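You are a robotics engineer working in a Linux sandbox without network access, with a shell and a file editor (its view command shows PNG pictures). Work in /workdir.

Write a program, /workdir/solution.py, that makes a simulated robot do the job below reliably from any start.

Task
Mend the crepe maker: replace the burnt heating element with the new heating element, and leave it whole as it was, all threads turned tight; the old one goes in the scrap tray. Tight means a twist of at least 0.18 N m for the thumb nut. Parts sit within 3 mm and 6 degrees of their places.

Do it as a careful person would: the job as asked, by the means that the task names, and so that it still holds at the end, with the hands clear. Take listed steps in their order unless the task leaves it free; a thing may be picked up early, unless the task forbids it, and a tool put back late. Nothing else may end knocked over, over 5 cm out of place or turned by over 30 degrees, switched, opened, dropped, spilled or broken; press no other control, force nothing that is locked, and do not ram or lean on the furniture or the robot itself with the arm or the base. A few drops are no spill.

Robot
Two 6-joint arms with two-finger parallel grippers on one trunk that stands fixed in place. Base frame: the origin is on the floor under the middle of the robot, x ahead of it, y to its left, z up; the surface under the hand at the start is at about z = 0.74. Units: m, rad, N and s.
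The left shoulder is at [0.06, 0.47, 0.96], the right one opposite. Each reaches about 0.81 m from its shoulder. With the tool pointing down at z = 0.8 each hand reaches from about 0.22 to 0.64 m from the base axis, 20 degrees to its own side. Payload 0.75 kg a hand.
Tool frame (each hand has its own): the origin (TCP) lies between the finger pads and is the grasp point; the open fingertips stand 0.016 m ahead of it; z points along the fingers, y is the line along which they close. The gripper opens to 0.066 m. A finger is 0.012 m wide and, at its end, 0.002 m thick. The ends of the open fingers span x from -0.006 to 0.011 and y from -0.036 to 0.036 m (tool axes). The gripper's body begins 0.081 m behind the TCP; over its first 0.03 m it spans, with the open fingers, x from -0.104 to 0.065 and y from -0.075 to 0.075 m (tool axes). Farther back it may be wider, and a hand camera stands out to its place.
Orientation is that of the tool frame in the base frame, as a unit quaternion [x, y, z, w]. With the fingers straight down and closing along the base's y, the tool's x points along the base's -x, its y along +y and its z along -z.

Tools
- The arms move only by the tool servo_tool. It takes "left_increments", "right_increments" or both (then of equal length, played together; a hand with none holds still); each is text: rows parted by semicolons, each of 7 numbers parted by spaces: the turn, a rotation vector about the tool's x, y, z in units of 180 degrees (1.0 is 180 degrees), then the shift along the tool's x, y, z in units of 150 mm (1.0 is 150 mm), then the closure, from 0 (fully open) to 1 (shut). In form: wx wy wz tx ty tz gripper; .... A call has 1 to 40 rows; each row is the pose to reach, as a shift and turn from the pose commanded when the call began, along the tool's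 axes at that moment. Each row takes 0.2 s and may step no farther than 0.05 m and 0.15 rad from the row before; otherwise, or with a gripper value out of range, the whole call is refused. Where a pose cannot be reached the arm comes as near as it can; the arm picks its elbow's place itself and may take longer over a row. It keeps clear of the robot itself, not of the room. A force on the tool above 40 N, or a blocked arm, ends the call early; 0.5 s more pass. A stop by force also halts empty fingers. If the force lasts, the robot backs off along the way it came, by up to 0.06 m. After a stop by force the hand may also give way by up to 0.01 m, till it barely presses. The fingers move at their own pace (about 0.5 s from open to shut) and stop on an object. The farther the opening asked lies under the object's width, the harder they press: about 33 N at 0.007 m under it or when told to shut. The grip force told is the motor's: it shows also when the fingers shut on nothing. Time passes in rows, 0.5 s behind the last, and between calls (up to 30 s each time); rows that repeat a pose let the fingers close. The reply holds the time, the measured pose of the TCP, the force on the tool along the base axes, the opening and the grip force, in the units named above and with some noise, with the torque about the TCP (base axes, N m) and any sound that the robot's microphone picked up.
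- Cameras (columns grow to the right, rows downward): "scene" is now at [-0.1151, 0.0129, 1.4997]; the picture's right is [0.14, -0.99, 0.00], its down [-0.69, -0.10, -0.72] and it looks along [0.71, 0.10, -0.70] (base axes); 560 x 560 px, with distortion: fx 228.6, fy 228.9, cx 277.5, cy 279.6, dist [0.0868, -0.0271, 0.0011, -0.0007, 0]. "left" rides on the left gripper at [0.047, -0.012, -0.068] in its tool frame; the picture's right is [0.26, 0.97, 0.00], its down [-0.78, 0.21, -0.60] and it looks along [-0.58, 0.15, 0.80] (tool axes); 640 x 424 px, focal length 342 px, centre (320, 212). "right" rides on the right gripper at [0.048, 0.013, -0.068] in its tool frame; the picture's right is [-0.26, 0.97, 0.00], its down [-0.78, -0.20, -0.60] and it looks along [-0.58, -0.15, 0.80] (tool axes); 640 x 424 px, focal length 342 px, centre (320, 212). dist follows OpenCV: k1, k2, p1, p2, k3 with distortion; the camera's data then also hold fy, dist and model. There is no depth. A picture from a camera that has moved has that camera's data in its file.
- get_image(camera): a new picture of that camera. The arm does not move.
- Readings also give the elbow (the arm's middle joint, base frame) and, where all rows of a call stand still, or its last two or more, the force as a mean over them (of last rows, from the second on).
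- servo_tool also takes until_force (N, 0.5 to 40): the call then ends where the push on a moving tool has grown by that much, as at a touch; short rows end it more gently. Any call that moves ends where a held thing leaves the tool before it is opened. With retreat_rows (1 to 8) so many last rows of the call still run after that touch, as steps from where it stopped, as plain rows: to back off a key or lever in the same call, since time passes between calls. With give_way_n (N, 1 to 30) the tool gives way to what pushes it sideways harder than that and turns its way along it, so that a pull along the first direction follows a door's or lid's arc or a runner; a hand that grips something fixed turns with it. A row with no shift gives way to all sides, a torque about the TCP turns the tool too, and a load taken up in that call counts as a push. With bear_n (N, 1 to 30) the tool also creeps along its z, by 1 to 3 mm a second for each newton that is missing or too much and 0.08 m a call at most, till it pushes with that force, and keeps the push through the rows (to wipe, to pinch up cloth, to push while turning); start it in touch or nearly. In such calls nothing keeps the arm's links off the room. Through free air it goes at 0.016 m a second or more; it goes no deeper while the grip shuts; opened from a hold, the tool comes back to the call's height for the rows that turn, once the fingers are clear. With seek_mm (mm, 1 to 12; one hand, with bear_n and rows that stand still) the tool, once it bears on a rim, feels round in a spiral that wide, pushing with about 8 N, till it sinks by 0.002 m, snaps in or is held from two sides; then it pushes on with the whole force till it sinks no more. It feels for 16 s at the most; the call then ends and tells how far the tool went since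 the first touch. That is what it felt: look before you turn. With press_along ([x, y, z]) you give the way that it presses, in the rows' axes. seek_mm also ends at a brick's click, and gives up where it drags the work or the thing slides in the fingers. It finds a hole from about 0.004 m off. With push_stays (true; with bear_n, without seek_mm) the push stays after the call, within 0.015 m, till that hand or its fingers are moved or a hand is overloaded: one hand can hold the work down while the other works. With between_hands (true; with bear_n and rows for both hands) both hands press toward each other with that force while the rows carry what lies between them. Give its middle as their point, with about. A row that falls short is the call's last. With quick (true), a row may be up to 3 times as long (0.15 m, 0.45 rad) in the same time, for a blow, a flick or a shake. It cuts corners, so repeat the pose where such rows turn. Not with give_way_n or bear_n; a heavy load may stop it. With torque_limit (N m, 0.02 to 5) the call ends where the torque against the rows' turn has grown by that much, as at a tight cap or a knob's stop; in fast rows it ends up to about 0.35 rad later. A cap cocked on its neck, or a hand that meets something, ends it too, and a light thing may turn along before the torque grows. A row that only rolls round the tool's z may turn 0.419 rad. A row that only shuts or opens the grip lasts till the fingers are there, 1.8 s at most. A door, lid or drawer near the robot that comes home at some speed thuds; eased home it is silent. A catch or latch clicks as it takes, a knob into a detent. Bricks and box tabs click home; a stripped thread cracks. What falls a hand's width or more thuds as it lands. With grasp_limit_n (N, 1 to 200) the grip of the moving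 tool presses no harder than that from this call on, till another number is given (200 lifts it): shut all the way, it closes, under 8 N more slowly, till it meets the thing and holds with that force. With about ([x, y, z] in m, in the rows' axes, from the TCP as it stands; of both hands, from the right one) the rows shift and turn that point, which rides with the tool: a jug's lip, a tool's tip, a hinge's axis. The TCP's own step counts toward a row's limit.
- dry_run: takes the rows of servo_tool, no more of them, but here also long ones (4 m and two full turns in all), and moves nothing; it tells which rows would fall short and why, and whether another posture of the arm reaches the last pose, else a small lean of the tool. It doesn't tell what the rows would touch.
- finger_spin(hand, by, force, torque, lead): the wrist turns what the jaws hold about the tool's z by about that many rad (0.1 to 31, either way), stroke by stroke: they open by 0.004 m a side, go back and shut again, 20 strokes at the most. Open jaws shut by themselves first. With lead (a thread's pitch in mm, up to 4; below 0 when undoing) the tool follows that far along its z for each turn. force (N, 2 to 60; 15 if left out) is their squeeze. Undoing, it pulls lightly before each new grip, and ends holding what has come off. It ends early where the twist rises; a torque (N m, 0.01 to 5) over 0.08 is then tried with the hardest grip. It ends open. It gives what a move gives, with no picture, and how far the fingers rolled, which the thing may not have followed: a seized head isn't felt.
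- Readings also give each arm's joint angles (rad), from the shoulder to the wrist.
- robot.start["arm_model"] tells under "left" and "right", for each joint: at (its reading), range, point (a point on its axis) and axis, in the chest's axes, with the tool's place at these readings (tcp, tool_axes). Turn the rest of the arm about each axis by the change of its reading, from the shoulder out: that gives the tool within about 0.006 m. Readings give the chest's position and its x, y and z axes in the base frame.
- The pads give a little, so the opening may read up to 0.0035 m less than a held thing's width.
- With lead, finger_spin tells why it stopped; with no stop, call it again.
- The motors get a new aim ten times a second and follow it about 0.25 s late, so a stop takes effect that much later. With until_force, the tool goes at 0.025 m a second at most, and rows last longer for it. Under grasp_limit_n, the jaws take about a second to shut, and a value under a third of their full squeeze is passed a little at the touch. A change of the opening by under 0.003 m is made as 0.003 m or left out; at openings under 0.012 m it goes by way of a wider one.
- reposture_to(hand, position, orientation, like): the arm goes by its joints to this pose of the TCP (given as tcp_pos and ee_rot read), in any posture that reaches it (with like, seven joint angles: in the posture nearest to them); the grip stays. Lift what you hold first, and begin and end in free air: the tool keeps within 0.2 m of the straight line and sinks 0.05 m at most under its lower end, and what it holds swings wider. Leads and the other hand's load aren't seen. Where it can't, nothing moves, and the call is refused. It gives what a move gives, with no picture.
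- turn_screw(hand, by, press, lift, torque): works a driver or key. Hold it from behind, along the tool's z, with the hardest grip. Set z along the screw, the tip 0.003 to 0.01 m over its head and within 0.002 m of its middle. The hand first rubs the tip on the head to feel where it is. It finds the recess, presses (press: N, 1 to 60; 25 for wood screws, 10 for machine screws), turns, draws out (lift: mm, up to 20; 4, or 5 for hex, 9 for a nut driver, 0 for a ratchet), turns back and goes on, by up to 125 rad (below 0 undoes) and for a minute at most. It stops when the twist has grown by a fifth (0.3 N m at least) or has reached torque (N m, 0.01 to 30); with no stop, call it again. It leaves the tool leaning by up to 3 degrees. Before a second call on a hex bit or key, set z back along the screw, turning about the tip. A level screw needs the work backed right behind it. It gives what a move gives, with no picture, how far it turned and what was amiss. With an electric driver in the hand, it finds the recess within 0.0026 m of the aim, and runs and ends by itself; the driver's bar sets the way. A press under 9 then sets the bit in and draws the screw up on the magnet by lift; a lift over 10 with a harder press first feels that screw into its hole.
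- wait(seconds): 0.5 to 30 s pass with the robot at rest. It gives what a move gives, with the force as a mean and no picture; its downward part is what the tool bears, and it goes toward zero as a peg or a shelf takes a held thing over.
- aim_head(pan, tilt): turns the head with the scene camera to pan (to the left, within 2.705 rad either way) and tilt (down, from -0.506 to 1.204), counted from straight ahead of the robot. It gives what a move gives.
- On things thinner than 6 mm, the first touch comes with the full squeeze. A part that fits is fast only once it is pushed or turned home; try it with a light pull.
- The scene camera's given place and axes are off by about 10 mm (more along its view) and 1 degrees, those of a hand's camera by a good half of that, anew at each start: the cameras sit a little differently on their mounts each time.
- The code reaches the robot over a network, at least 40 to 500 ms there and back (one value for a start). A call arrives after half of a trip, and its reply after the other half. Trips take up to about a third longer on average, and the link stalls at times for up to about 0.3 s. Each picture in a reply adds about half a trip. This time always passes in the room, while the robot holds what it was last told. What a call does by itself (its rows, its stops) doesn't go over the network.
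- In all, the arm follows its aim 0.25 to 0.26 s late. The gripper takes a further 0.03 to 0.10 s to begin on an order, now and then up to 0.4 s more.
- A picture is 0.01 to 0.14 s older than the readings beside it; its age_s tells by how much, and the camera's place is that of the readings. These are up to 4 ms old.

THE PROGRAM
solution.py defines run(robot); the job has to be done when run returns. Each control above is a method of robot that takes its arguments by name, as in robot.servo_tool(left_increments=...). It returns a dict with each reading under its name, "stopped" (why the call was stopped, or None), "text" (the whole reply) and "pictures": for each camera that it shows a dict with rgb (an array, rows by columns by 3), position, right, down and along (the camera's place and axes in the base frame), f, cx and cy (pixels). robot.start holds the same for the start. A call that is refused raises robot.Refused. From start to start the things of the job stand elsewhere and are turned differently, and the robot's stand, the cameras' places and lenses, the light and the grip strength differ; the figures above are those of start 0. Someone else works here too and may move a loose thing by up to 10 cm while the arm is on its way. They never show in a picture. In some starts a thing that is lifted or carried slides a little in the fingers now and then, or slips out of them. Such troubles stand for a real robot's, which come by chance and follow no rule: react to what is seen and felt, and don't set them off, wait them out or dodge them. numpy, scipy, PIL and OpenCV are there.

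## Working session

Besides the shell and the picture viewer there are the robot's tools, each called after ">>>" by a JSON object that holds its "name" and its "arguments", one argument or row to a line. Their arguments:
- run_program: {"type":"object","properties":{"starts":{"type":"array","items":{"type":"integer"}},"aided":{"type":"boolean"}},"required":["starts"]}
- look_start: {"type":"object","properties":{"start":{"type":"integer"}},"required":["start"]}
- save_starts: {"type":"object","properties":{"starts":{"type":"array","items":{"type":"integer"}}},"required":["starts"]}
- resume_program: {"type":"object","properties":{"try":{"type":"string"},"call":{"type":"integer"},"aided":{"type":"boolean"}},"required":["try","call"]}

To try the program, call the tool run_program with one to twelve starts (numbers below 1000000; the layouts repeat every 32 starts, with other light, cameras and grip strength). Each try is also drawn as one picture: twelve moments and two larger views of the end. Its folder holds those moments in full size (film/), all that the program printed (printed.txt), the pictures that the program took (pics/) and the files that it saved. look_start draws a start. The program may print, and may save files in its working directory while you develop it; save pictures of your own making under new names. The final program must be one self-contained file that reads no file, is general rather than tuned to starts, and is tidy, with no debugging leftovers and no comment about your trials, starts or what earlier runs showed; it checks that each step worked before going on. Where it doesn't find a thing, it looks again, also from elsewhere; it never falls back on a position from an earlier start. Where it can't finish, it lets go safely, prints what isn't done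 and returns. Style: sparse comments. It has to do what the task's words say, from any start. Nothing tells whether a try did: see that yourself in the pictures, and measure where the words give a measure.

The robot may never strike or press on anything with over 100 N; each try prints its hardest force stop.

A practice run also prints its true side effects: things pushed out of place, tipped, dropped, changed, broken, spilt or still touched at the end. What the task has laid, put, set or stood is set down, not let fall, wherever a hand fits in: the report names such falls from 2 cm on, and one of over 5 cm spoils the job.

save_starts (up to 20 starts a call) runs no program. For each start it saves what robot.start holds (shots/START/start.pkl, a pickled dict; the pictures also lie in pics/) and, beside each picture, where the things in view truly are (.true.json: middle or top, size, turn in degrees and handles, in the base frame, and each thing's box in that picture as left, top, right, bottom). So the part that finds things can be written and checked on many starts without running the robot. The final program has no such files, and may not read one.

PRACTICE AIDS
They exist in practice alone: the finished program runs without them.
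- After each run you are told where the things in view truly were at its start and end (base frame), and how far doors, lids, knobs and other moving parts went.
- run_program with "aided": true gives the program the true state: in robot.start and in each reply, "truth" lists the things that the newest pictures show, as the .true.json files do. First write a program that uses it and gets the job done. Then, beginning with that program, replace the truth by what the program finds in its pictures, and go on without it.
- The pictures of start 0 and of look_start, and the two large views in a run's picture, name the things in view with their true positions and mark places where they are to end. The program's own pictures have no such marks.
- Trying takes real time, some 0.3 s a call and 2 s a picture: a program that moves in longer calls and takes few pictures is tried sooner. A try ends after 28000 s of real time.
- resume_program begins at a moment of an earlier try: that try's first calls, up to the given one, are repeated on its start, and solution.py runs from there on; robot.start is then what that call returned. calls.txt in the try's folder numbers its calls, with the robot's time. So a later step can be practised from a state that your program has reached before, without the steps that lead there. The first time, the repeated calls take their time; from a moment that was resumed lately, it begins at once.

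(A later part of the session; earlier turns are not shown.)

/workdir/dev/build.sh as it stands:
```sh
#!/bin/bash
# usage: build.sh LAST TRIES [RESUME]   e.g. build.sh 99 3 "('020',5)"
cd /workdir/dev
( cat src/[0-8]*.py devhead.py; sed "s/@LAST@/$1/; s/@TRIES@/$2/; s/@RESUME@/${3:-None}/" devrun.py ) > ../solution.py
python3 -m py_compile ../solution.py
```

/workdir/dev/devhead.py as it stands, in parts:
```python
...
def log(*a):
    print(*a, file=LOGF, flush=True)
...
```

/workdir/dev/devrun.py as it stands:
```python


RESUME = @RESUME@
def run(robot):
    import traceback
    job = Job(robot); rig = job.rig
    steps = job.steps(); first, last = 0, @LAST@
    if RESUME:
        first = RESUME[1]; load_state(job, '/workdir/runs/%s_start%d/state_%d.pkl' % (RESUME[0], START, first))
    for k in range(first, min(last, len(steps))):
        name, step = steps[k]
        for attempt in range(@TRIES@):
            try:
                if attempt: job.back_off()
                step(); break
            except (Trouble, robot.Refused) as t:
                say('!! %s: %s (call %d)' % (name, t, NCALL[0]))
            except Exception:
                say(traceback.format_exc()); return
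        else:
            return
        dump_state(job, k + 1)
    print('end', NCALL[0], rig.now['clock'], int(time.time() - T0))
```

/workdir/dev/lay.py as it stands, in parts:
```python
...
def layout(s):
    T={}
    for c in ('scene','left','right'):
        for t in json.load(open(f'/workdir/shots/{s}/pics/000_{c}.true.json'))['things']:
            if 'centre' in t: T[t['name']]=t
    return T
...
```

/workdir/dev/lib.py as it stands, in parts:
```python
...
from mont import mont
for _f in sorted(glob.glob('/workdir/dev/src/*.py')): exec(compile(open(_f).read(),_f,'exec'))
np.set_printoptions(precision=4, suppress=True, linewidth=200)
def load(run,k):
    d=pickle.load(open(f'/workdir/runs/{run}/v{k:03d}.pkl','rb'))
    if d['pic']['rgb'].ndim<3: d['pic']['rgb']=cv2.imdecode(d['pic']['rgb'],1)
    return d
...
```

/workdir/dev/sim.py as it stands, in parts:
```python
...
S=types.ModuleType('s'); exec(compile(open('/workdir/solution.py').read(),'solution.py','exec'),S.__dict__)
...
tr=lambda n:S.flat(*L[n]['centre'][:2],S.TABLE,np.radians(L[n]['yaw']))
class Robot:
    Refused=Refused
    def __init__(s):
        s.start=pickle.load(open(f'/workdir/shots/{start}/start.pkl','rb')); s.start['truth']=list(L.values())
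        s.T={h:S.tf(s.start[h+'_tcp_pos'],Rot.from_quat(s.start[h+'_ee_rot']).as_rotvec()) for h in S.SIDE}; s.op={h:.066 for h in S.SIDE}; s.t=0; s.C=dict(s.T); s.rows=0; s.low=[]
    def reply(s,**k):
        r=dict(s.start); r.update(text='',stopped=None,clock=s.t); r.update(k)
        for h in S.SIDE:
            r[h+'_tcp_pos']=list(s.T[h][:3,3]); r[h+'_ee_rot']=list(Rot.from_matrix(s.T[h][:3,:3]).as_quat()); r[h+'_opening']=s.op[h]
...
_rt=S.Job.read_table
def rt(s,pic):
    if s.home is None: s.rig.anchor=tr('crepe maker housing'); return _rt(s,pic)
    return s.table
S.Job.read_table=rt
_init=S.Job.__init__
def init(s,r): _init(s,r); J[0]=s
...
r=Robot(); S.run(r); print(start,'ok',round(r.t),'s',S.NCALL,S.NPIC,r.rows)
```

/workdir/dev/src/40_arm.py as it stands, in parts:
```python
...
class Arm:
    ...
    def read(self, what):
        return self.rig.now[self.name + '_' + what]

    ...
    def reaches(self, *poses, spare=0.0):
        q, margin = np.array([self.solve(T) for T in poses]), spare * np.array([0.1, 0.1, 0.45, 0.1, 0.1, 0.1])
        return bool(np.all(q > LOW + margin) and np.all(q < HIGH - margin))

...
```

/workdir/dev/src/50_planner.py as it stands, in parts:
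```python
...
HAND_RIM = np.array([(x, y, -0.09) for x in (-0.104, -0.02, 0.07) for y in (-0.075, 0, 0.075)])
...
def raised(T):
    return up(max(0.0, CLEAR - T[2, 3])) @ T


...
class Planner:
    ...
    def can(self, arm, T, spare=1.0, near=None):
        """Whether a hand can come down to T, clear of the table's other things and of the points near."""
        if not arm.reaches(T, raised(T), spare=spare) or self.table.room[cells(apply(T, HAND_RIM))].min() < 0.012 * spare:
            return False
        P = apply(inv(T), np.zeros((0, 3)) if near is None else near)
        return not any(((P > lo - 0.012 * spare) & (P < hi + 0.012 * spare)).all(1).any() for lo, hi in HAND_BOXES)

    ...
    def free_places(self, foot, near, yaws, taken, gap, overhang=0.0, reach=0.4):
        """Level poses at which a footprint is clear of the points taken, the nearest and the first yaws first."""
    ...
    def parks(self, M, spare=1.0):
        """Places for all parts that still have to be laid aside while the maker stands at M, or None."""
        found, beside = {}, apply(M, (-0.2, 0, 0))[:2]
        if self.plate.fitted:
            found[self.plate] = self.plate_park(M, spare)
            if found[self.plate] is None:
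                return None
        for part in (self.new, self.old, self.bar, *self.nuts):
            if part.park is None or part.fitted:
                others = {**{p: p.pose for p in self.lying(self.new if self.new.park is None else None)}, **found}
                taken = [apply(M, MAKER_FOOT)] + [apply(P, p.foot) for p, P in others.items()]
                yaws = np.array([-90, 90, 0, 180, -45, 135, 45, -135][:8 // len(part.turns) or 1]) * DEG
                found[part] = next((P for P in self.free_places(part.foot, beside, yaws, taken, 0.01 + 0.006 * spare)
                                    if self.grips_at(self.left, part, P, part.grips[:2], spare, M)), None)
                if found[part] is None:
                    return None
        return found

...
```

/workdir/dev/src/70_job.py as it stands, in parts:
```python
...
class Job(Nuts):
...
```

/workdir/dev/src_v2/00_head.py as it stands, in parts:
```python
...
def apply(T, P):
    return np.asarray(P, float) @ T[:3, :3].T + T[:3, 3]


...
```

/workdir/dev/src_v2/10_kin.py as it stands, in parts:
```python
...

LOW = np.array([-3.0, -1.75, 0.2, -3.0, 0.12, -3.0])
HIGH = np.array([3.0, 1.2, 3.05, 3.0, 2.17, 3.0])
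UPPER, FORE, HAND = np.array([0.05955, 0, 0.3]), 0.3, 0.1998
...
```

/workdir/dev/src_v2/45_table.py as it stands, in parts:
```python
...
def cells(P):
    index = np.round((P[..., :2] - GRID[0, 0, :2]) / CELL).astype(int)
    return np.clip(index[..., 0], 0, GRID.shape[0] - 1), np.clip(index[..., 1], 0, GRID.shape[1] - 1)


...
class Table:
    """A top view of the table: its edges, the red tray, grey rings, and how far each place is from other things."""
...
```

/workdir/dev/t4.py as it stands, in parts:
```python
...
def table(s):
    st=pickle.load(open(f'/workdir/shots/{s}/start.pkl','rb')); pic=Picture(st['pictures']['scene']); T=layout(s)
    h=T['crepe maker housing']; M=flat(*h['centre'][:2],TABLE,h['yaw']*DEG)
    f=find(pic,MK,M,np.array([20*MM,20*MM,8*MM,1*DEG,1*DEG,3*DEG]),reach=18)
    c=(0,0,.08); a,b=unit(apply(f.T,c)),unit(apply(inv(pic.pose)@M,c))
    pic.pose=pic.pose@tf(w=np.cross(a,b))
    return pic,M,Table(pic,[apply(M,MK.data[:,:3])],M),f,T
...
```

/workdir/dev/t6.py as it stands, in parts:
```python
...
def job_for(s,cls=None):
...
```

```bash
cd /workdir/dev; for s in 3 30 6 21 31 11 22 16 18; do echo "== $s"; python3 sim.py $s 2>&1 | grep 'solution.py' | sed 's/.*in //' | tr '\n' ' '; echo; grep -v '^#\|^maker\|^load\|^spot\|^STATE' /tmp/sim_start$s/log.txt | tail -n 6 | grep -v File | cut -c1-330; done; cat t4.py t6.py
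```

```text
== 3
run <lambda> transfer lay put swing move play play _call 
    r = getattr(self.robot, tool)(**kw); NCALL[0] += 1
    assert np.all(q>S.LOW-.1) and np.all(q<S.HIGH+.1) and np.abs(q-q0).max()<.6,(h,q,q0); q0=q; qr=np.clip(qr,q-S.FRICTION*.9,q+S.FRICTION*.9)
           ^^^^^^^^^^^^^^^^^^^^^^^^^^^^^^^^^^^^^^^^^^^^^^^^^^^^^^^^^^^^^^^^^^^^
AssertionError: ('left', array([-0.3334,  0.1963,  2.5029,  2.1228,  0.2205, -2.4121]), array([-0.3333,  0.0829,  2.4899,  1.5126,  0.1826, -1.7901]))

== 30
run <lambda> transfer lay put swing move play play _call 
    r = getattr(self.robot, tool)(**kw); NCALL[0] += 1
    assert np.all(q>S.LOW-.1) and np.all(q<S.HIGH+.1) and np.abs(q-q0).max()<.6,(h,q,q0); q0=q; qr=np.clip(qr,q-S.FRICTION*.9,q+S.FRICTION*.9)
           ^^^^^^^^^^^^^^^^^^^^^^^^^^^^^^^^^^^^^^^^^^^^^^^^^^^^^^^^^^^^^^^^^^^^
AssertionError: ('left', array([-0.1521,  0.3637,  2.1444,  2.0121,  0.108 , -2.1268]), array([-0.1521,  0.2958,  2.1344,  1.2387,  0.0977, -1.3497]))

== 6

['stopped', 'text', 'clock', 'left_tcp_pos', 'left_ee_rot', 'left_force', 'left_wrist_torque', 'left_opening', 'left_grip_force', 'left_joint angles', 'left_elbow', 'right_tcp_pos', 'right_ee_rot', 'right_force', 'right_wrist_torque', 'right_opening', 'right_grip_force', 'right_joint angles', 'right_elbow', 'chest position', 'ch
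scene maker 0.91 265 [502.9 145.8 752.    0.7  -0.5 -81.3]
table: maker 0.91 265 [-8.3  4.1 12.   0.8  0.1  0.7]
table: maker 0.94 272 [ 0.5 -3.9  4.7  0.8 -0.1  0.4]
** !! find the maker and the parts: the new element or the scrap tray cannot be found (call 15)
== 21

['stopped', 'text', 'clock', 'left_tcp_pos', 'left_ee_rot', 'left_force', 'left_wrist_torque', 'left_opening', 'left_grip_force', 'left_joint angles', 'left_elbow', 'right_tcp_pos', 'right_ee_rot', 'right_force', 'right_wrist_torque', 'right_opening', 'right_grip_force', 'right_joint angles', 'right_elbow', 'chest position', 'ch
scene maker 0.97 243 [534.9 173.  747.    0.7   0.  -67. ]
table: maker 0.97 243 [-15.8   1.2   7.    0.5   0.4   0. ]
table: maker 0.95 241 [-0.9 -4.5  4.9  0.3  0.2 -0.3]
** !! find the maker and the parts: the new element or the scrap tray cannot be found (call 15)
== 31

['stopped', 'text', 'clock', 'left_tcp_pos', 'left_ee_rot', 'left_force', 'left_wrist_torque', 'left_opening', 'left_grip_force', 'left_joint angles', 'left_elbow', 'right_tcp_pos', 'right_ee_rot', 'right_force', 'right_wrist_torque', 'right_opening', 'right_grip_force', 'right_joint angles', 'right_elbow', 'chest position', 'ch
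scene maker 0.95 202 [ 550.5  289.4  737.8   -0.6    0.6 -120.5]
table: maker 0.95 202 [-4.1 -7.6 -2.2 -0.6 -0.2 -0.5]
table: maker 0.95 204 [-0.6 -0.  -1.  -0.5 -0.3 -0.8]
** !! find the maker and the parts: the new element or the scrap tray cannot be found (call 15)
== 11

** tow -1 0 [ 0.  0. -1.] [-0.5, 0.2, 0.3]
slide [492.1 249.7 740.    0.    0.  -82.8] [460. 250. 740.  -0.  -0. -97.]
** tow 1 0 [ 0.  0. -1.] [-0.5, 0.2, 0.3]
slide [453.1 250.6 740.   -0.   -0.  -93.9] [460. 250. 740.  -0.  -0. -97.]
table [ 0.29 -0.61] [1.095 0.81 ] []
** !! draw the maker within reach: there is no room to lay the parts aside (call 31)
== 22

['stopped', 'text', 'clock', 'left_tcp_pos', 'left_ee_rot', 'left_force', 'left_wrist_torque', 'left_opening', 'left_grip_force', 'left_joint angles', 'left_elbow', 'right_tcp_pos', 'right_ee_rot', 'right_force', 'right_wrist_torque', 'right_opening', 'right_grip_force', 'right_joint angles', 'right_elbow', 'chest position', 'ch
scene maker 0.94 234 [484.7 140.7 751.8   0.6  -0.2 -86.6]
table: maker 0.94 234 [-10.1  12.2  11.8   0.5   0.2   0.4]
table: maker 0.92 229 [ 0.1 -0.9  1.3  0.3 -0.1  0.5]
table [ 0.235 -0.605] [1.095 0.79 ] [array([ 340., -150.,  740.,    0.,    0.,  165.]), array([ 560., -230.,  740.,    0.,    0.,    0.])]
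** !! draw the maker within reach: there is no room to work on the maker (call 9)
== 16

slide [ 496.  118.  740.   -0.   -0. -105.] [430. 190. 740.  -0.  -0. -97.]
** tow -1 0 [-0. -0. -1.] [-0.2, -0.2, 0.0]
slide [447.7 189.1 740.    0.    0.  -89.2] [430. 190. 740.  -0.  -0. -97.]
table [ 0.3  -0.76] [1.095 0.635] []
parks {'plate': [415.0, -260.0, -82.0], 'new element': [445.0, 430.0, 180.0], 'burnt element': [595.0, 535.0, -90.0], 'clamp bar': [340.0, 505.0, -90.0], 'left thumb nut': [595.0, 400.0, -90.0], 'right thumb nut': [400.0, 580.0, -90.0], 'inner thumb nut': [610.0, 520.0, -90.0]}
** !! lay the new element ready: the new element cannot be brought to its place (call 27)
== 18

slide [354.5 220.9 740.   -0.   -0.  -90.2] [370. 220. 740.  -0.  -0. -97.]
** tow -1 0 [-0. -0. -0.] [0.5, -0.7, -0.4]
slide [373.5 219.7 740.   -0.   -0.  -95.7] [370. 220. 740.  -0.  -0. -97.]
table [ 0.25  -0.635] [1.095 0.75 ] []
parks {'plate': [355.0, -365.0, -74.0], 'new element': [400.0, 460.0, 180.0], 'burnt element': [565.0, 430.0, 0.0], 'clamp bar': [280.0, 475.0, -90.0], 'left thumb nut': [550.0, 430.0, -90.0], 'right thumb nut': [490.0, 550.0, -90.0], 'inner thumb nut': [400.0, 445.0, -90.0]}
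** !! lay the new element ready: the new element cannot be brought to its place (call 37)
from lib import *
from lay import layout
import time
def maker():
    s=Shape().join(HOUSING).join(PLATE,np.array([0,0,.0725]))
    for x in(-.13,.13): s.join(NUT,np.array([x,0,.109]))
    return s
MK=maker()
def table(s):
    st=pickle.load(open(f'/workdir/shots/{s}/start.pkl','rb')); pic=Picture(st['pictures']['scene']); T=layout(s)
    h=T['crepe maker housing']; M=flat(*h['centre'][:2],TABLE,h['yaw']*DEG)
    f=find(pic,MK,M,np.array([20*MM,20*MM,8*MM,1*DEG,1*DEG,3*DEG]),reach=18)
    c=(0,0,.08); a,b=unit(apply(f.T,c)),unit(apply(inv(pic.pose)@M,c))
    pic.pose=pic.pose@tf(w=np.cross(a,b))
    return pic,M,Table(pic,[apply(M,MK.data[:,:3])],M),f,T
if __name__=='__main__':
  ims=[]
  for s in range(32):
    pic,M,t,f,T=table(s)
    E=t.rings()[0]; e=T['heating element']; c=apply(E,(0,-.006,0))
    tr=T.get('scrap tray')
    print(s,'%.2f'%f.share,t.low,t.high[1].round(3),'el %3.0f %3.0f %3.0f'%(*(c[:2]-e['centre'][:2])*1e3,wrap(yaw_of(E)-e['yaw']*DEG)/DEG),len(t.rings()),'tray',None if t.tray is None else np.r_[t.tray[:2,3],yaw_of(t.tray)/DEG].round(3),tr and tr['centre'][:2])
    im=pic.sample(pic.pixel(GRID),pic.rgb)[...,::-1].copy(); im[t.room==0]=(255,0,0); im[~t.over(GRID)]//=3; 
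    ims.append(im[::-1,::-1][40:,20:-20].copy())
  cv2.imwrite('/workdir/pics/a.png',mont(ims,4))
from t4 import *
import types
def job_for(s,cls=None):
    pic,M,t,f,T=table(s)
    st=pickle.load(open(f'/workdir/shots/{s}/start.pkl','rb'))
    j=(cls or Planner)(types.SimpleNamespace(start=st)); j.rig.anchor=M; j.table=t
    x0=round(t.low[0]/.05)*.05
    m=np.zeros(GRID.shape[:2],bool); g=GRID
    m|=(g[...,0]>x0+.385)&(np.abs(g[...,1]-(M[1,3]+.02))<.26)
    m|=(t.room==0)&(g[...,1]>t.high[1]-.25)&(g[...,0]>x0+.36)
    m|=norm(g[...,:2]-(x0+.44,t.high[1]-.17))<.055
    t.room=distances(m)
    e=T['heating element']; j.new.pose=flat(*e['centre'][:2],TABLE,e['yaw']*DEG)@tf((0,.006,0))
    j.tray.pose=flat(x0+.35,round((t.low[1]+.38)/.05)*.05-.02+(.0),TABLE,0) if s!=18 else flat(.479,-.107,TABLE,0)
    if 'scrap tray' in T: j.tray.pose=flat(*T['scrap tray']['centre'][:2],TABLE,0)
    return j,M,pic
if __name__=='__main__':
  ims=[]
  for s in range(32):
    j,M,pic=job_for(s); t0=time.time()
    now=j.workable(M,.6); t1=time.time()
    try: B=j.bench()
    except Trouble: B=None
    t2=time.time()
    im=pic.sample(pic.pixel(GRID),pic.rgb)[...,::-1].copy()//2; im[j.table.room==0]=(155,0,0); im[~j.table.over(GRID)]//=3
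    im[cells(apply(j.tray.pose,j.tray.foot))]=(0,0,255)
    if B is not None:
        sp=next(x for x in (1.4,1,.6) if j.workable(B,x)); P=j.parks(B,sp); im[cells(apply(B,MAKER_FOOT))]=255
        for (p,Q),c in zip(P.items(),((0,255,255),(0,255,0),(255,0,255),(255,255,0),(0,160,255),(0,160,255),(0,160,255))): im[cells(apply(Q,p.foot))]=c
        print(s,now,'%.1f %.1f'%(t1-t0,t2-t1),sp,B[:2,3],round(yaw_of(B)/DEG),'plate',P[j.plate][:2,3],round(yaw_of(P[j.plate])/DEG),[round(float(tilt_of(j.handle_grip(a,B@j.plate.seat,P[j.plate],M=B,spare=sp))),2) for a in j.arms])
    else: print(s,'none',t2-t1)
    im=cv2.resize(im[::-1,::-1][70:180,40:-100],None,fx=1.6,fy=1.6,interpolation=cv2.INTER_NEAREST); cv2.putText(im,str(s),(3,14),0,.5,(0,255,255)); ims.append(im)
  cv2.imwrite('/workdir/pics/a.png',mont(ims,4))
```

```bash
cd /workdir/dev; python3 - <<'EOF'
import re
def sub(f,a,b):
    s=open(f).read(); assert s.count(a)==1,(f,a,s.count(a)); open(f,'w').write(s.replace(a,b))
sub('src/10_kin.py','LOW = np.array([-3.0, -1.75, 0.2, -3.0, 0.12, -3.0])\nHIGH = np.array([3.0, 1.2, 3.05, 3.0, 2.17, 3.0])','LOW = np.array([-3.0, -1.75, 0.2, -2.4, 0.2, -3.0])\nHIGH = np.array([3.0, 1.2, 3.05, 2.4, 2.17, 3.0])')
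sub('src/50_planner.py',"if not arm.reaches(T, raised(T), spare=spare) or self.table.room[cells(apply(T, HAND_RIM))].min() < 0.012 * spare:\n            return False",
"if not arm.reaches(T, raised(T), (T + raised(T)) / 2, spare=spare):\n            return False\n        if self.table.room[cells(apply(T, HAND_RIM))].min() < 0.012 * spare:\n            return False")
sub('src/50_planner.py','part.grips[:2], spare, M)), None)','part.grips[:1], spare, M)), None)')
sub('sim.py',"""    if s.home is None: s.rig.anchor=tr('crepe maker housing'); return _rt(s,pic)
    return s.table""","""    if s.home is None: s.rig.anchor=tr('crepe maker housing')
    t=S.Table.__new__(S.Table); vars(t).update(TB['table']); t.tray=TB['tray']; t.rings=lambda:[TB['new']]; return t""")
sub('sim.py',"class Robot:","TB=pickle.load(open('/workdir/dev/tables.pkl','rb'))[start]\nclass Robot:")
sub('sim.py',"_init=S.Job.__init__","S.dump_state=lambda j,k:S.log('STATE',k,S.NCALL,r.t)\n_init=S.Job.__init__")
EOF
cat > sub.py <<'EOF'
def sub(f,a,b,n=1):
    f=f if '/' in f or f.endswith('.py') else __import__('glob').glob('/workdir/dev/src/'+f+'*')[0]
    s=open(f).read(); assert s.count(a)==n,(f,a,s.count(a)); open(f,'w').write(s.replace(a,b))
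EOF
python3 - <<'EOF'
from t6 import *
out={}
for s in range(32):
    j,M,pic=job_for(s); out[s]=dict(table=vars(j.table),tray=j.tray.pose,new=j.new.pose)
pickle.dump(out,open('tables.pkl','wb'))
EOF
./build.sh 99 1; seq 0 31 | xargs -P2 -I{} sh -c 'python3 sim.py {} 2>&1 | grep -v "^end" | tail -n 3 | cut -c1-250'
```

```text
1 ok 679 s [429] [161] 2457
0 ok 684 s [422] [157] 2493
2 ok 672 s [415] [155] 2450
3 ok 704 s [445] [163] 2535
4 ok 674 s [422] [157] 2442
5 ok 680 s [422] [158] 2478
6 ok 672 s [415] [154] 2447
7 ok 701 s [447] [160] 2501
8 ok 663 s [416] [156] 2404
9 ok 718 s [453] [163] 2574
10 ok 723 s [458] [163] 2581
11 ok 694 s [442] [161] 2486
12 ok 669 s [424] [158] 2416
13 ok 673 s [417] [155] 2449
14 ok 690 s [425] [158] 2518
15 ok 706 s [443] [161] 2541
16 ok 668 s [424] [155] 2399
!! lay the new element ready: the new element cannot be brought to its place (call 27)
18 ok 51 s [27] [10] 197
17 ok 706 s [452] [166] 2527
19 ok 682 s [428] [160] 2473
20 ok 682 s [422] [156] 2477
21 ok 684 s [430] [159] 2471
22 ok 673 s [421] [154] 2432
23 ok 641 s [399] [151] 2339
24 ok 697 s [441] [160] 2502
25 ok 678 s [422] [157] 2461
26 ok 672 s [421] [157] 2435
27 ok 692 s [431] [161] 2517
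28 ok 686 s [429] [160] 2490
29 ok 676 s [424] [159] 2452
30 ok 642 s [398] [149] 2340
31 ok 665 s [410] [147] 2405
```

```bash
cd /workdir/dev; grep -v '^#\|^maker\|^load\|^spot' /tmp/sim_start18/log.txt | cut -c1-330 | tail -n 12; python3 -c "
from lay import *
for k,v in layout(18).items(): print(k,v['centre'],v['yaw'])"; python3 - <<'EOF'
import cv2
i=cv2.imread('/workdir/shots/18/pics/000_scene.png'); cv2.imwrite('/workdir/pics/a.png',cv2.resize(i[150:450,50:520],None,fx=2,fy=2,interpolation=cv2.INTER_CUBIC))
EOF
```

```text
['stopped', 'text', 'clock', 'left_tcp_pos', 'left_ee_rot', 'left_force', 'left_wrist_torque', 'left_opening', 'left_grip_force', 'left_joint angles', 'left_elbow', 'right_tcp_pos', 'right_ee_rot', 'right_force', 'right_wrist_torque', 'right_opening', 'right_grip_force', 'right_joint angles', 'right_elbow', 'chest position', 'ch
scene maker 0.83 246 [484.3 203.1 738.    0.4  -0.  -57.1]
table [ 0.25  -0.635] [1.095 0.75 ] [array([ 454. , -381.4,  740. ,    0. ,    0. ,   84. ]), array([ 479., -107.,  740.,    0.,    0.,    0.])]
STATE 1 [9] 17.3
slide [478. 224. 740.   0.   0. -57.] [385. 235. 740.  -0.  -0. -97.]
** tow 1 11 [ 0.  0. -1.] [0.5, -0.7, -0.4]
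slide [362.  235.7 740.    0.    0.  -86.9] [385. 235. 740.  -0.  -0. -97.]
table [ 0.25  -0.635] [1.095 0.75 ] []
parks {'plate': [355.0, -350.0, -74.0], 'new element': [340.0, 475.0, 180.0], 'burnt element': [505.0, 505.0, 180.0], 'clamp bar': [385.0, 625.0, 0.0], 'left thumb nut': [490.0, 490.0, -90.0], 'right thumb nut': [325.0, 685.0, -90.0], 'inner thumb nut': [535.0, 340.0, -90.0]}
STATE 2 [25] 47.4
** !! lay the new element ready: the new element cannot be brought to its place (call 27)
crepe maker housing [0.478, 0.224, 0.801] -57.0
heating element [0.46, -0.382, 0.752] 84.0
crepe plate [0.478, 0.224, 0.834] -57.0
thumb nut [0.55, 0.115, 0.858] -57.0
scrap tray [0.479, -0.107, 0.751] -3.0
```

View /workdir/pics/a.png

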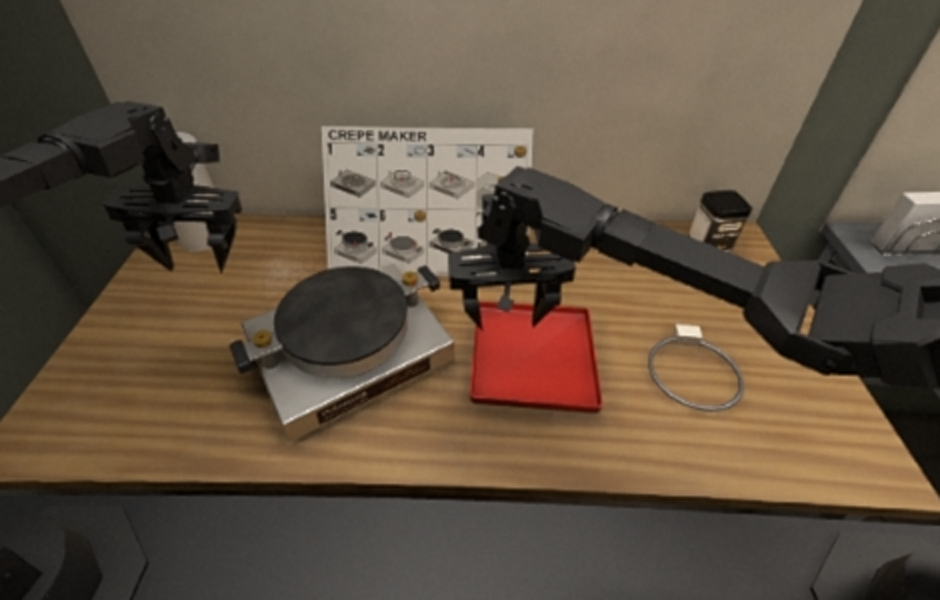

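```bash
cd /workdir/dev; python3 - <<'EOF'
from sub import sub
sub('60',"""        for P in self.free_places(part.foot, (self.table.low[0] + 0.13, -0.06), yaws, taken, 0.02, reach=0.16):
""","""        gap, overhang = (0.02, 0.0) if spare > 0.5 else (0.01, 0.04)
        for P in self.free_places(part.foot, (self.table.low[0] + 0.13, -0.06), yaws, taken, gap, overhang, 0.2):
""")
EOF
./build.sh 99 1; python3 sim.py 18;  grep -v '^#\|^maker\|^load\|^spot\|^aim\|^risen\|^sunk' /tmp/sim_start18/log.txt | cut -c1-200 | tail -n 12; grep -A22 'STATE 2 ' /tmp/sim_start18/log.txt | grep servo | cut -c1-70
```

```text
!! lay the new element ready: the new element cannot be brought to its place (call 27)
18 ok 51 s [27] [10] 197
['stopped', 'text', 'clock', 'left_tcp_pos', 'left_ee_rot', 'left_force', 'left_wrist_torque', 'left_opening', 'left_grip_force', 'left_joint angles', 'left_elbow', 'right_tcp_pos', 'right_ee_rot', 'r
scene maker 0.83 246 [484.3 203.1 738.    0.4  -0.  -57.1]
table [ 0.25  -0.635] [1.095 0.75 ] [array([ 454. , -381.4,  740. ,    0. ,    0. ,   84. ]), array([ 479., -107.,  740.,    0.,    0.,    0.])]
STATE 1 [9] 17.3
slide [478. 224. 740.   0.   0. -57.] [385. 235. 740.  -0.  -0. -97.]
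** tow 1 11 [ 0.  0. -1.] [0.5, -0.7, -0.4]
slide [362.  235.7 740.    0.    0.  -86.9] [385. 235. 740.  -0.  -0. -97.]
table [ 0.25  -0.635] [1.095 0.75 ] []
parks {'plate': [355.0, -350.0, -74.0], 'new element': [340.0, 475.0, 180.0], 'burnt element': [505.0, 505.0, 180.0], 'clamp bar': [385.0, 625.0, 0.0], 'left thumb nut': [490.0, 490.0, -90.0], 'right 
STATE 2 [25] 47.4
** !! lay the new element ready: the new element cannot be brought to its place (call 27)
#26 51.3 servo_ right=16 R[ 423.8 -373.1  937.3] F[-0.1, 0.1, 0.4] T[0
```

```bash
cd /workdir/dev; python3 - <<'EOF'
from sub import sub
sub('60',"(0.01, 0.04)","(0.01, 0.052)")
EOF
./build.sh 99 1; python3 sim.py 18;  grep -A32 'STATE 2 ' /tmp/sim_start18/log.txt | grep servo | cut -c1-70
```

```text
end 413 647.3000000000001 5
18 ok 647 s [413] [156] 2337
#26 51.3 servo_ right=16 R[ 423.8 -373.1  937.3] F[-0.1, 0.1, 0.4] T[0
#28 55.0 servo_ right=15 R[ 528.6 -388.5  801.4] F[-0.1, 0.1, 0.4] T[0
#30 56.3 servo_ right=3 R[ 529.2 -388.4  767.5] F[-0.1, 0.1, 0.4] T[0,
#31 57.2 servo_ right=1 R[ 529.2 -388.4  767.5] F[-0.1, 0.1, 0.4] T[0,
#32 58.5 servo_ right=3 R[ 529.8 -388.1  798.7] F[-0.1, 0.1, 0.4] T[0,
#34 64.4 servo_ right=26 R[278.9  -4.3 780.8] F[-0.1, 0.1, 0.4] T[0, 0
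#36 65.7 servo_ right=3 R[278.6  -4.3 768. ] F[-0.1, 0.1, 0.4] T[0, 0,
#37 66.6 servo_ right=1 R[278.6  -4.3 768. ] F[-0.1, 0.1, 0.4] T[0, 0,
#38 67.7 servo_ right=2 R[278.7  -3.7 804.3] F[-0.1, 0.1, 0.4] T[0, 0,
#40 76.4 servo_ right=40 R[ 199.7 -700.   989.7] F[-0.1, 0.1, 0.4] T[0
#41 85.1 servo_ left=40 L[278.7  -4.8 827.2] F[0.5, -0.7, -0.4] T[0, 0
#42 86.0 servo_ left=1 L[278.7  -4.8 801.6] F[0.5, -0.7, -0.4] T[0, 0,
#44 87.3 servo_ left=3 L[278.9  -5.2 767.2] F[0.5, -0.7, -0.4] T[0, 0,
#45 88.2 servo_ left=1 L[278.9  -5.2 767.2] F[0.5, -0.7, -0.4] T[0, 0,
#46 89.5 servo_ left=3 L[279.2  -5.8 798.5] F[0.5, -0.7, -0.4] T[0, 0,
```

```bash
cd /workdir/dev; ./build.sh 99 2
```

```text
(no output)
```

>>> {"name": "run_program", "arguments": {
  "starts": [32,34,35,39,41,44,45,48,50,53,58,62],
  "aided": true
}}

```text
start 32: the program ran to its end; ended at 107 s after 61 calls; force stops 0; side effects: none; picture: runs/015_start32/film.png
truly, at the start (base frame, m): crepe maker housing middle [0.451, 0.2, 0.801], turned -79.0 degrees; heating element middle [0.361, -0.095, 0.752], turned -8.0 degrees; crepe plate middle [0.451, 0.2, 0.834], turned -79.0 degrees; thumb nut middle [0.427, 0.328, 0.858], turned -79.0 degrees; thumb nut middle [0.475, 0.072, 0.858], turned -79.0 degrees; maker scrap top [0.6, -0.17, 0.744], turned -90.0 degrees
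truly, at the end (base frame, m): crepe maker housing middle [0.4, 0.233, 0.801], turned -100.0 degrees; heating element middle [0.35, -0.106, 0.752], turned -9.0 degrees; crepe plate middle [0.4, 0.233, 0.834], turned -100.0 degrees; thumb nut middle [0.423, 0.361, 0.858], turned -100.0 degrees; thumb nut middle [0.376, 0.105, 0.858], turned -100.0 degrees; maker scrap top [0.6, -0.17, 0.744], turned -90.0 degrees; scrap tray middle [0.6, -0.17, 0.751], turned -90.0 degrees
!! lay the new element ready: the fingers missed the new element (call 47)
!! lay the new element ready: the new element has slipped out of the fingers (call 61)

start 34: the program ran to its end; ended at 643 s after 327 calls; force stops 0; side effects: none; picture: runs/015_start34/film.png
truly, at the start (base frame, m): crepe maker housing middle [0.465, 0.277, 0.801], turned -125.0 degrees; heating element middle [0.345, -0.206, 0.752], turned 129.0 degrees; crepe plate middle [0.465, 0.277, 0.834], turned -125.0 degrees; thumb nut middle [0.54, 0.383, 0.858], turned -125.0 degrees; thumb nut middle [0.391, 0.17, 0.858], turned -125.0 degrees; maker scrap top [0.6, -0.17, 0.744], turned -90.0 degrees
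truly, at the end (base frame, m): crepe maker housing middle [0.465, 0.277, 0.801], turned -125.0 degrees; heating element middle [0.46, 0.281, 0.818], turned -125.0 degrees; clamp bar middle [0.465, 0.278, 0.819], turned -125.0 degrees; crepe plate middle [0.372, -0.155, 0.761], turned -90.0 degrees; thumb nut middle [0.571, 0.469, 0.754], turned 161.0 degrees; thumb nut middle [0.446, 0.565, 0.749], turned 131.0 degrees; thumb nut middle [0.34, 0.46, 0.749], turned 172.0 degrees; burnt heating element middle [0.422, 0.578, 0.752], turned -89.0 degrees; maker scrap top [0.6, -0.17, 0.744], turned -90.0 degrees; leaflet middle [0.779, 0.2, 0.873], turned -90.0 degrees; strawberry crepe roll middle [0.365, -0.965, 0.75], turned 0.0 degrees
!! screw the inner thumb nut tight: the inner thumb nut has slipped out of the fingers (call 300)
!! screw the inner thumb nut tight: the inner thumb nut cannot be found (call 327)

start 35: the program ran to its end; ended at 1182 s after 591 calls; force stops 0; side effects: none; picture: runs/015_start35/film.png
truly, at the start (base frame, m): crepe maker housing middle [0.476, 0.076, 0.801], turned -87.0 degrees; heating element middle [0.35, -0.211, 0.752], turned -178.0 degrees; crepe plate middle [0.476, 0.076, 0.834], turned -87.0 degrees; thumb nut middle [0.468, 0.206, 0.858], turned -87.0 degrees; thumb nut middle [0.483, -0.054, 0.858], turned -87.0 degrees; maker scrap top [0.6, -0.27, 0.744], turned -90.0 degrees; scrap tray middle [0.6, -0.27, 0.751], turned -90.0 degrees
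truly, at the end (base frame, m): crepe maker housing middle [0.471, 0.107, 0.801], turned -76.0 degrees; crepe plate middle [0.471, 0.106, 0.834], turned -76.0 degrees; thumb nut middle [0.439, 0.233, 0.858], turned 96.0 degrees; thumb nut middle [0.503, -0.019, 0.858], turned -157.0 degrees; burnt heating element middle [0.596, -0.266, 0.756], turned 1.0 degrees; maker scrap top [0.6, -0.27, 0.744], turned -90.0 degrees; leaflet middle [0.747, 0.119, 0.873], turned -88.0 degrees; scrap tray middle [0.6, -0.27, 0.751], turned -90.0 degrees
!! screw the inner thumb nut tight: the inner thumb nut is not where it lay (call 321)
!! lay the burnt element in the scrap tray: the burnt element has slipped out of the fingers (call 553)
!! slide the maker back: the maker is not where it was expected (call 587)
!! slide the maker back: the maker is not where it was expected (call 591)

start 39: the program ran to its end; ended at 234 s after 127 calls; force stops 0; side effects: none; picture: runs/015_start39/film.png
truly, at the start (base frame, m): crepe maker housing middle [0.567, 0.249, 0.801], turned -53.0 degrees; heating element middle [0.472, -0.197, 0.752], turned 164.0 degrees; crepe plate middle [0.567, 0.249, 0.834], turned -53.0 degrees; thumb nut middle [0.489, 0.353, 0.858], turned -53.0 degrees; thumb nut middle [0.644, 0.145, 0.858], turned -53.0 degrees; maker scrap top [0.7, -0.32, 0.744], turned -90.0 degrees
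truly, at the end (base frame, m): crepe maker housing middle [0.465, 0.241, 0.801], turned -89.0 degrees; heating element middle [0.457, 0.164, 0.86], turned -75.0 degrees; crepe plate middle [0.465, 0.241, 0.834], turned -89.0 degrees; thumb nut middle [0.463, 0.371, 0.858], turned -89.0 degrees; thumb nut middle [0.468, 0.111, 0.858], turned -86.0 degrees; maker scrap top [0.7, -0.32, 0.744], turned -90.0 degrees; leaflet middle [0.875, 0.036, 0.873], turned -91.0 degrees
!! lay the new element ready: the new element is not where it lay (call 102)
!! lay the new element ready: the new element has slipped out of the fingers (call 127)

start 41: the program ran to its end; ended at 1186 s after 580 calls; force stops 1, the hardest at 40 N; side effects: none; picture: runs/015_start41/film.png
truly, at the start (base frame, m): crepe maker housing middle [0.494, 0.075, 0.801], turned -101.0 degrees; heating element middle [0.363, -0.225, 0.752], turned 68.0 degrees; crepe plate middle [0.494, 0.075, 0.834], turned -101.0 degrees; thumb nut middle [0.519, 0.203, 0.858], turned -101.0 degrees; thumb nut middle [0.47, -0.053, 0.858], turned -101.0 degrees; maker scrap top [0.6, -0.32, 0.744], turned -90.0 degrees; scrap tray middle [0.6, -0.32, 0.751], turned -90.0 degrees
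truly, at the end (base frame, m): crepe maker housing middle [0.466, 0.116, 0.801], turned -79.0 degrees; crepe plate middle [0.466, 0.115, 0.834], turned -79.0 degrees; thumb nut middle [0.442, 0.244, 0.858], turned 83.0 degrees; thumb nut middle [0.49, -0.012, 0.858], turned -51.0 degrees; burnt heating element middle [0.59, -0.312, 0.756], turned 1.0 degrees; maker scrap top [0.6, -0.32, 0.744], turned -90.0 degrees; leaflet middle [0.766, 0.07, 0.873], turned -88.0 degrees
!! slide the maker back: the maker is not where it was expected (call 576)
!! slide the maker back: the maker is not where it was expected (call 580)

start 44: the program ran to its end; ended at 168 s after 80 calls; force stops 0; side effects: none; picture: runs/015_start44/film.png
truly, at the start (base frame, m): crepe maker housing middle [0.438, 0.115, 0.801], turned -99.0 degrees; heating element middle [0.343, -0.243, 0.752], turned 121.0 degrees; crepe plate middle [0.438, 0.115, 0.834], turned -99.0 degrees; thumb nut middle [0.459, 0.243, 0.858], turned -99.0 degrees; thumb nut middle [0.417, -0.013, 0.858], turned -99.0 degrees; maker scrap top [0.6, -0.37, 0.744], turned -90.0 degrees
truly, at the end (base frame, m): crepe maker housing middle [0.409, 0.164, 0.801], turned -90.0 degrees; heating element middle [0.373, -0.094, 0.752], turned -59.0 degrees; crepe plate middle [0.409, 0.164, 0.834], turned -90.0 degrees; maker scrap top [0.6, -0.37, 0.744], turned -90.0 degrees; scrap tray middle [0.6, -0.37, 0.751], turned -90.0 degrees; leaflet middle [0.706, 0.01, 0.873], turned -90.0 degrees
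!! lay the new element ready: the new element is not where it lay (call 53)
!! lay the new element ready: the new element has slipped out of the fingers (call 80)

start 45: the program ran to its end; ended at 163 s after 80 calls; force stops 1, the hardest at 42 N; side effects: none; picture: runs/015_start45/film.png
truly, at the start (base frame, m): crepe maker housing middle [0.427, 0.055, 0.801], turned -71.0 degrees; heating element middle [0.367, -0.446, 0.752], turned 107.0 degrees; crepe plate middle [0.427, 0.055, 0.834], turned -71.0 degrees; thumb nut middle [0.385, 0.178, 0.858], turned -71.0 degrees; thumb nut middle [0.47, -0.068, 0.858], turned -71.0 degrees; maker scrap top [0.6, -0.37, 0.744], turned -90.0 degrees; leaflet middle [0.712, 0.087, 0.873], turned -92.0 degrees
truly, at the end (base frame, m): crepe maker housing middle [0.378, 0.184, 0.801], turned -98.0 degrees; heating element middle [0.317, -0.08, 0.752], turned -151.0 degrees; crepe plate middle [0.378, 0.184, 0.834], turned -98.0 degrees; thumb nut middle [0.396, 0.312, 0.858], turned -98.0 degrees; thumb nut middle [0.36, 0.055, 0.858], turned -98.0 degrees; burnt heating element middle [0.372, 0.184, 0.818], turned -98.0 degrees; maker scrap top [0.6, -0.37, 0.744], turned -90.0 degrees; leaflet middle [0.712, 0.087, 0.873], turned -92.0 degrees; scrap tray middle [0.6, -0.37, 0.751], turned -90.0 degrees
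!! lay the new element ready: the fingers missed the new element (call 71)
!! lay the new element ready: the new element is not where it lay (call 80)

start 48: the program ran to its end; ended at 577 s after 292 calls; force stops 0; side effects: none; picture: runs/015_start48/film.png
truly, at the start (base frame, m): crepe maker housing middle [0.496, 0.118, 0.801], turned -105.0 degrees; heating element middle [0.423, -0.258, 0.752], turned 68.0 degrees; crepe plate middle [0.496, 0.118, 0.834], turned -105.0 degrees; thumb nut middle [0.53, 0.244, 0.858], turned -105.0 degrees; thumb nut middle [0.462, -0.007, 0.858], turned -105.0 degrees; maker scrap top [0.65, -0.37, 0.744], turned -90.0 degrees
truly, at the end (base frame, m): crepe maker housing middle [0.424, 0.187, 0.801], turned -96.0 degrees; heating element middle [0.418, 0.188, 0.818], turned -96.0 degrees; clamp bar middle [0.573, 0.55, 0.75], turned 11.0 degrees; crepe plate middle [0.405, -0.272, 0.761], turned -82.0 degrees; thumb nut middle [0.477, 0.415, 0.749], turned -158.0 degrees; thumb nut middle [0.343, 0.416, 0.749], turned -172.0 degrees; thumb nut middle [0.611, 0.339, 0.749], turned -84.0 degrees; burnt heating element middle [0.377, 0.535, 0.752], turned 90.0 degrees; maker scrap top [0.65, -0.37, 0.744], turned -90.0 degrees; kitchen roll middle [0.857, 0.52, 0.855], turned -90.0 degrees; leaflet middle [0.782, 0.075, 0.873], turned -88.0 degrees
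!! put the clamp bar back: the clamp bar has slipped out of the fingers (call 278)
!! put the clamp bar back: the clamp bar cannot be brought to its place (call 292)

start 50: the program ran to its end; ended at 62 s after 35 calls; force stops 0; side effects: none; picture: runs/015_start50/film.png
truly, at the start (base frame, m): crepe maker housing middle [0.478, 0.224, 0.801], turned -57.0 degrees; heating element middle [0.46, -0.382, 0.752], turned 84.0 degrees; crepe plate middle [0.478, 0.224, 0.834], turned -57.0 degrees; thumb nut middle [0.407, 0.333, 0.858], turned -57.0 degrees; thumb nut middle [0.549, 0.115, 0.858], turned -57.0 degrees; maker scrap top [0.479, -0.107, 0.744], turned -3.0 degrees; scrap tray middle [0.479, -0.107, 0.751], turned -3.0 degrees
truly, at the end (base frame, m): crepe maker housing middle [0.379, 0.224, 0.801], turned -91.0 degrees; heating element middle [0.46, -0.382, 0.752], turned 84.0 degrees; crepe plate middle [0.379, 0.224, 0.834], turned -91.0 degrees; thumb nut middle [0.382, 0.354, 0.858], turned -91.0 degrees; thumb nut middle [0.376, 0.094, 0.858], turned -91.0 degrees; maker scrap top [0.479, -0.107, 0.744], turned -3.0 degrees
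!! draw the maker within reach: there is no room to lay the parts aside (call 33)
!! draw the maker within reach: there is no room to lay the parts aside (call 35)

start 53: the program ran to its end; ended at 244 s after 124 calls; force stops 0; side effects: none; picture: runs/015_start53/film.png
truly, at the start (base frame, m): crepe maker housing middle [0.54, 0.158, 0.801], turned -67.0 degrees; heating element middle [0.443, -0.2, 0.752], turned 78.0 degrees; crepe plate middle [0.54, 0.158, 0.834], turned -67.0 degrees; thumb nut middle [0.489, 0.277, 0.858], turned -67.0 degrees; thumb nut middle [0.591, 0.038, 0.858], turned -67.0 degrees; maker scrap top [0.7, -0.27, 0.744], turned -90.0 degrees
truly, at the end (base frame, m): crepe maker housing middle [0.452, 0.218, 0.801], turned -91.0 degrees; heating element middle [0.468, 0.478, 0.752], turned 89.0 degrees; crepe plate middle [0.452, 0.218, 0.834], turned -91.0 degrees; thumb nut middle [0.455, 0.348, 0.864], turned -67.0 degrees; thumb nut middle [0.449, 0.088, 0.858], turned -91.0 degrees; maker scrap top [0.7, -0.27, 0.744], turned -90.0 degrees; leaflet middle [0.842, 0.103, 0.873], turned -89.0 degrees
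!! take the left thumb nut off: the left thumb nut has slipped out of the fingers (call 101)
!! take the left thumb nut off: the left thumb nut cannot be found (call 124)

start 58: the program ran to its end; ended at 696 s after 424 calls; force stops 0; side effects: none; picture: runs/015_start58/film.png
truly, at the start (base frame, m): crepe maker housing middle [0.499, 0.111, 0.801], turned -74.0 degrees; heating element middle [0.38, -0.169, 0.752], turned 3.0 degrees; crepe plate middle [0.499, 0.111, 0.834], turned -74.0 degrees; thumb nut middle [0.463, 0.236, 0.858], turned -74.0 degrees; thumb nut middle [0.535, -0.013, 0.858], turned -74.0 degrees; maker scrap top [0.6, -0.37, 0.744], turned -90.0 degrees; scrap tray middle [0.6, -0.37, 0.751], turned -90.0 degrees
truly, at the end (base frame, m): crepe maker housing middle [0.404, 0.192, 0.801], turned -105.0 degrees; crepe plate middle [0.403, 0.193, 0.844], turned -106.0 degrees; thumb nut middle [0.459, 0.461, 0.749], turned 130.0 degrees; thumb nut middle [0.322, 0.428, 0.749], turned 127.0 degrees; burnt heating element middle [0.36, 0.562, 0.752], turned 90.0 degrees; kitchen roll middle [0.807, 0.52, 0.855], turned -90.0 degrees; leaflet middle [0.776, -0.005, 0.873], turned -90.0 degrees
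!! put the plate back: the plate is not where it was expected (call 386)
!! put the plate back: the maker is not where it was expected (call 424)

start 62: the program ran to its end; ended at 1008 s after 520 calls; force stops 0; side effects: none; picture: runs/015_start62/film.png
truly, at the start (base frame, m): crepe maker housing middle [0.437, 0.224, 0.801], turned -111.0 degrees; heating element middle [0.373, -0.128, 0.752], turned -82.0 degrees; crepe plate middle [0.437, 0.224, 0.834], turned -111.0 degrees; thumb nut middle [0.485, 0.345, 0.858], turned -111.0 degrees; thumb nut middle [0.39, 0.103, 0.858], turned -111.0 degrees; maker scrap top [0.6, -0.22, 0.744], turned -90.0 degrees; scrap tray middle [0.6, -0.22, 0.751], turned -90.0 degrees
truly, at the end (base frame, m): crepe maker housing middle [0.426, 0.23, 0.801], turned -112.0 degrees; crepe plate middle [0.426, 0.228, 0.834], turned -112.0 degrees; thumb nut middle [0.476, 0.35, 0.858], turned 62.0 degrees; thumb nut middle [0.377, 0.109, 0.858], turned 16.0 degrees; burnt heating element middle [0.594, -0.212, 0.756], turned 0.0 degrees; maker scrap top [0.6, -0.22, 0.744], turned -90.0 degrees; strawberry crepe roll middle [0.365, -1.015, 0.75], turned 0.0 degrees
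!! lay the new element ready: the new element is not where it lay (call 30)
end 520 1007.9 4567
```

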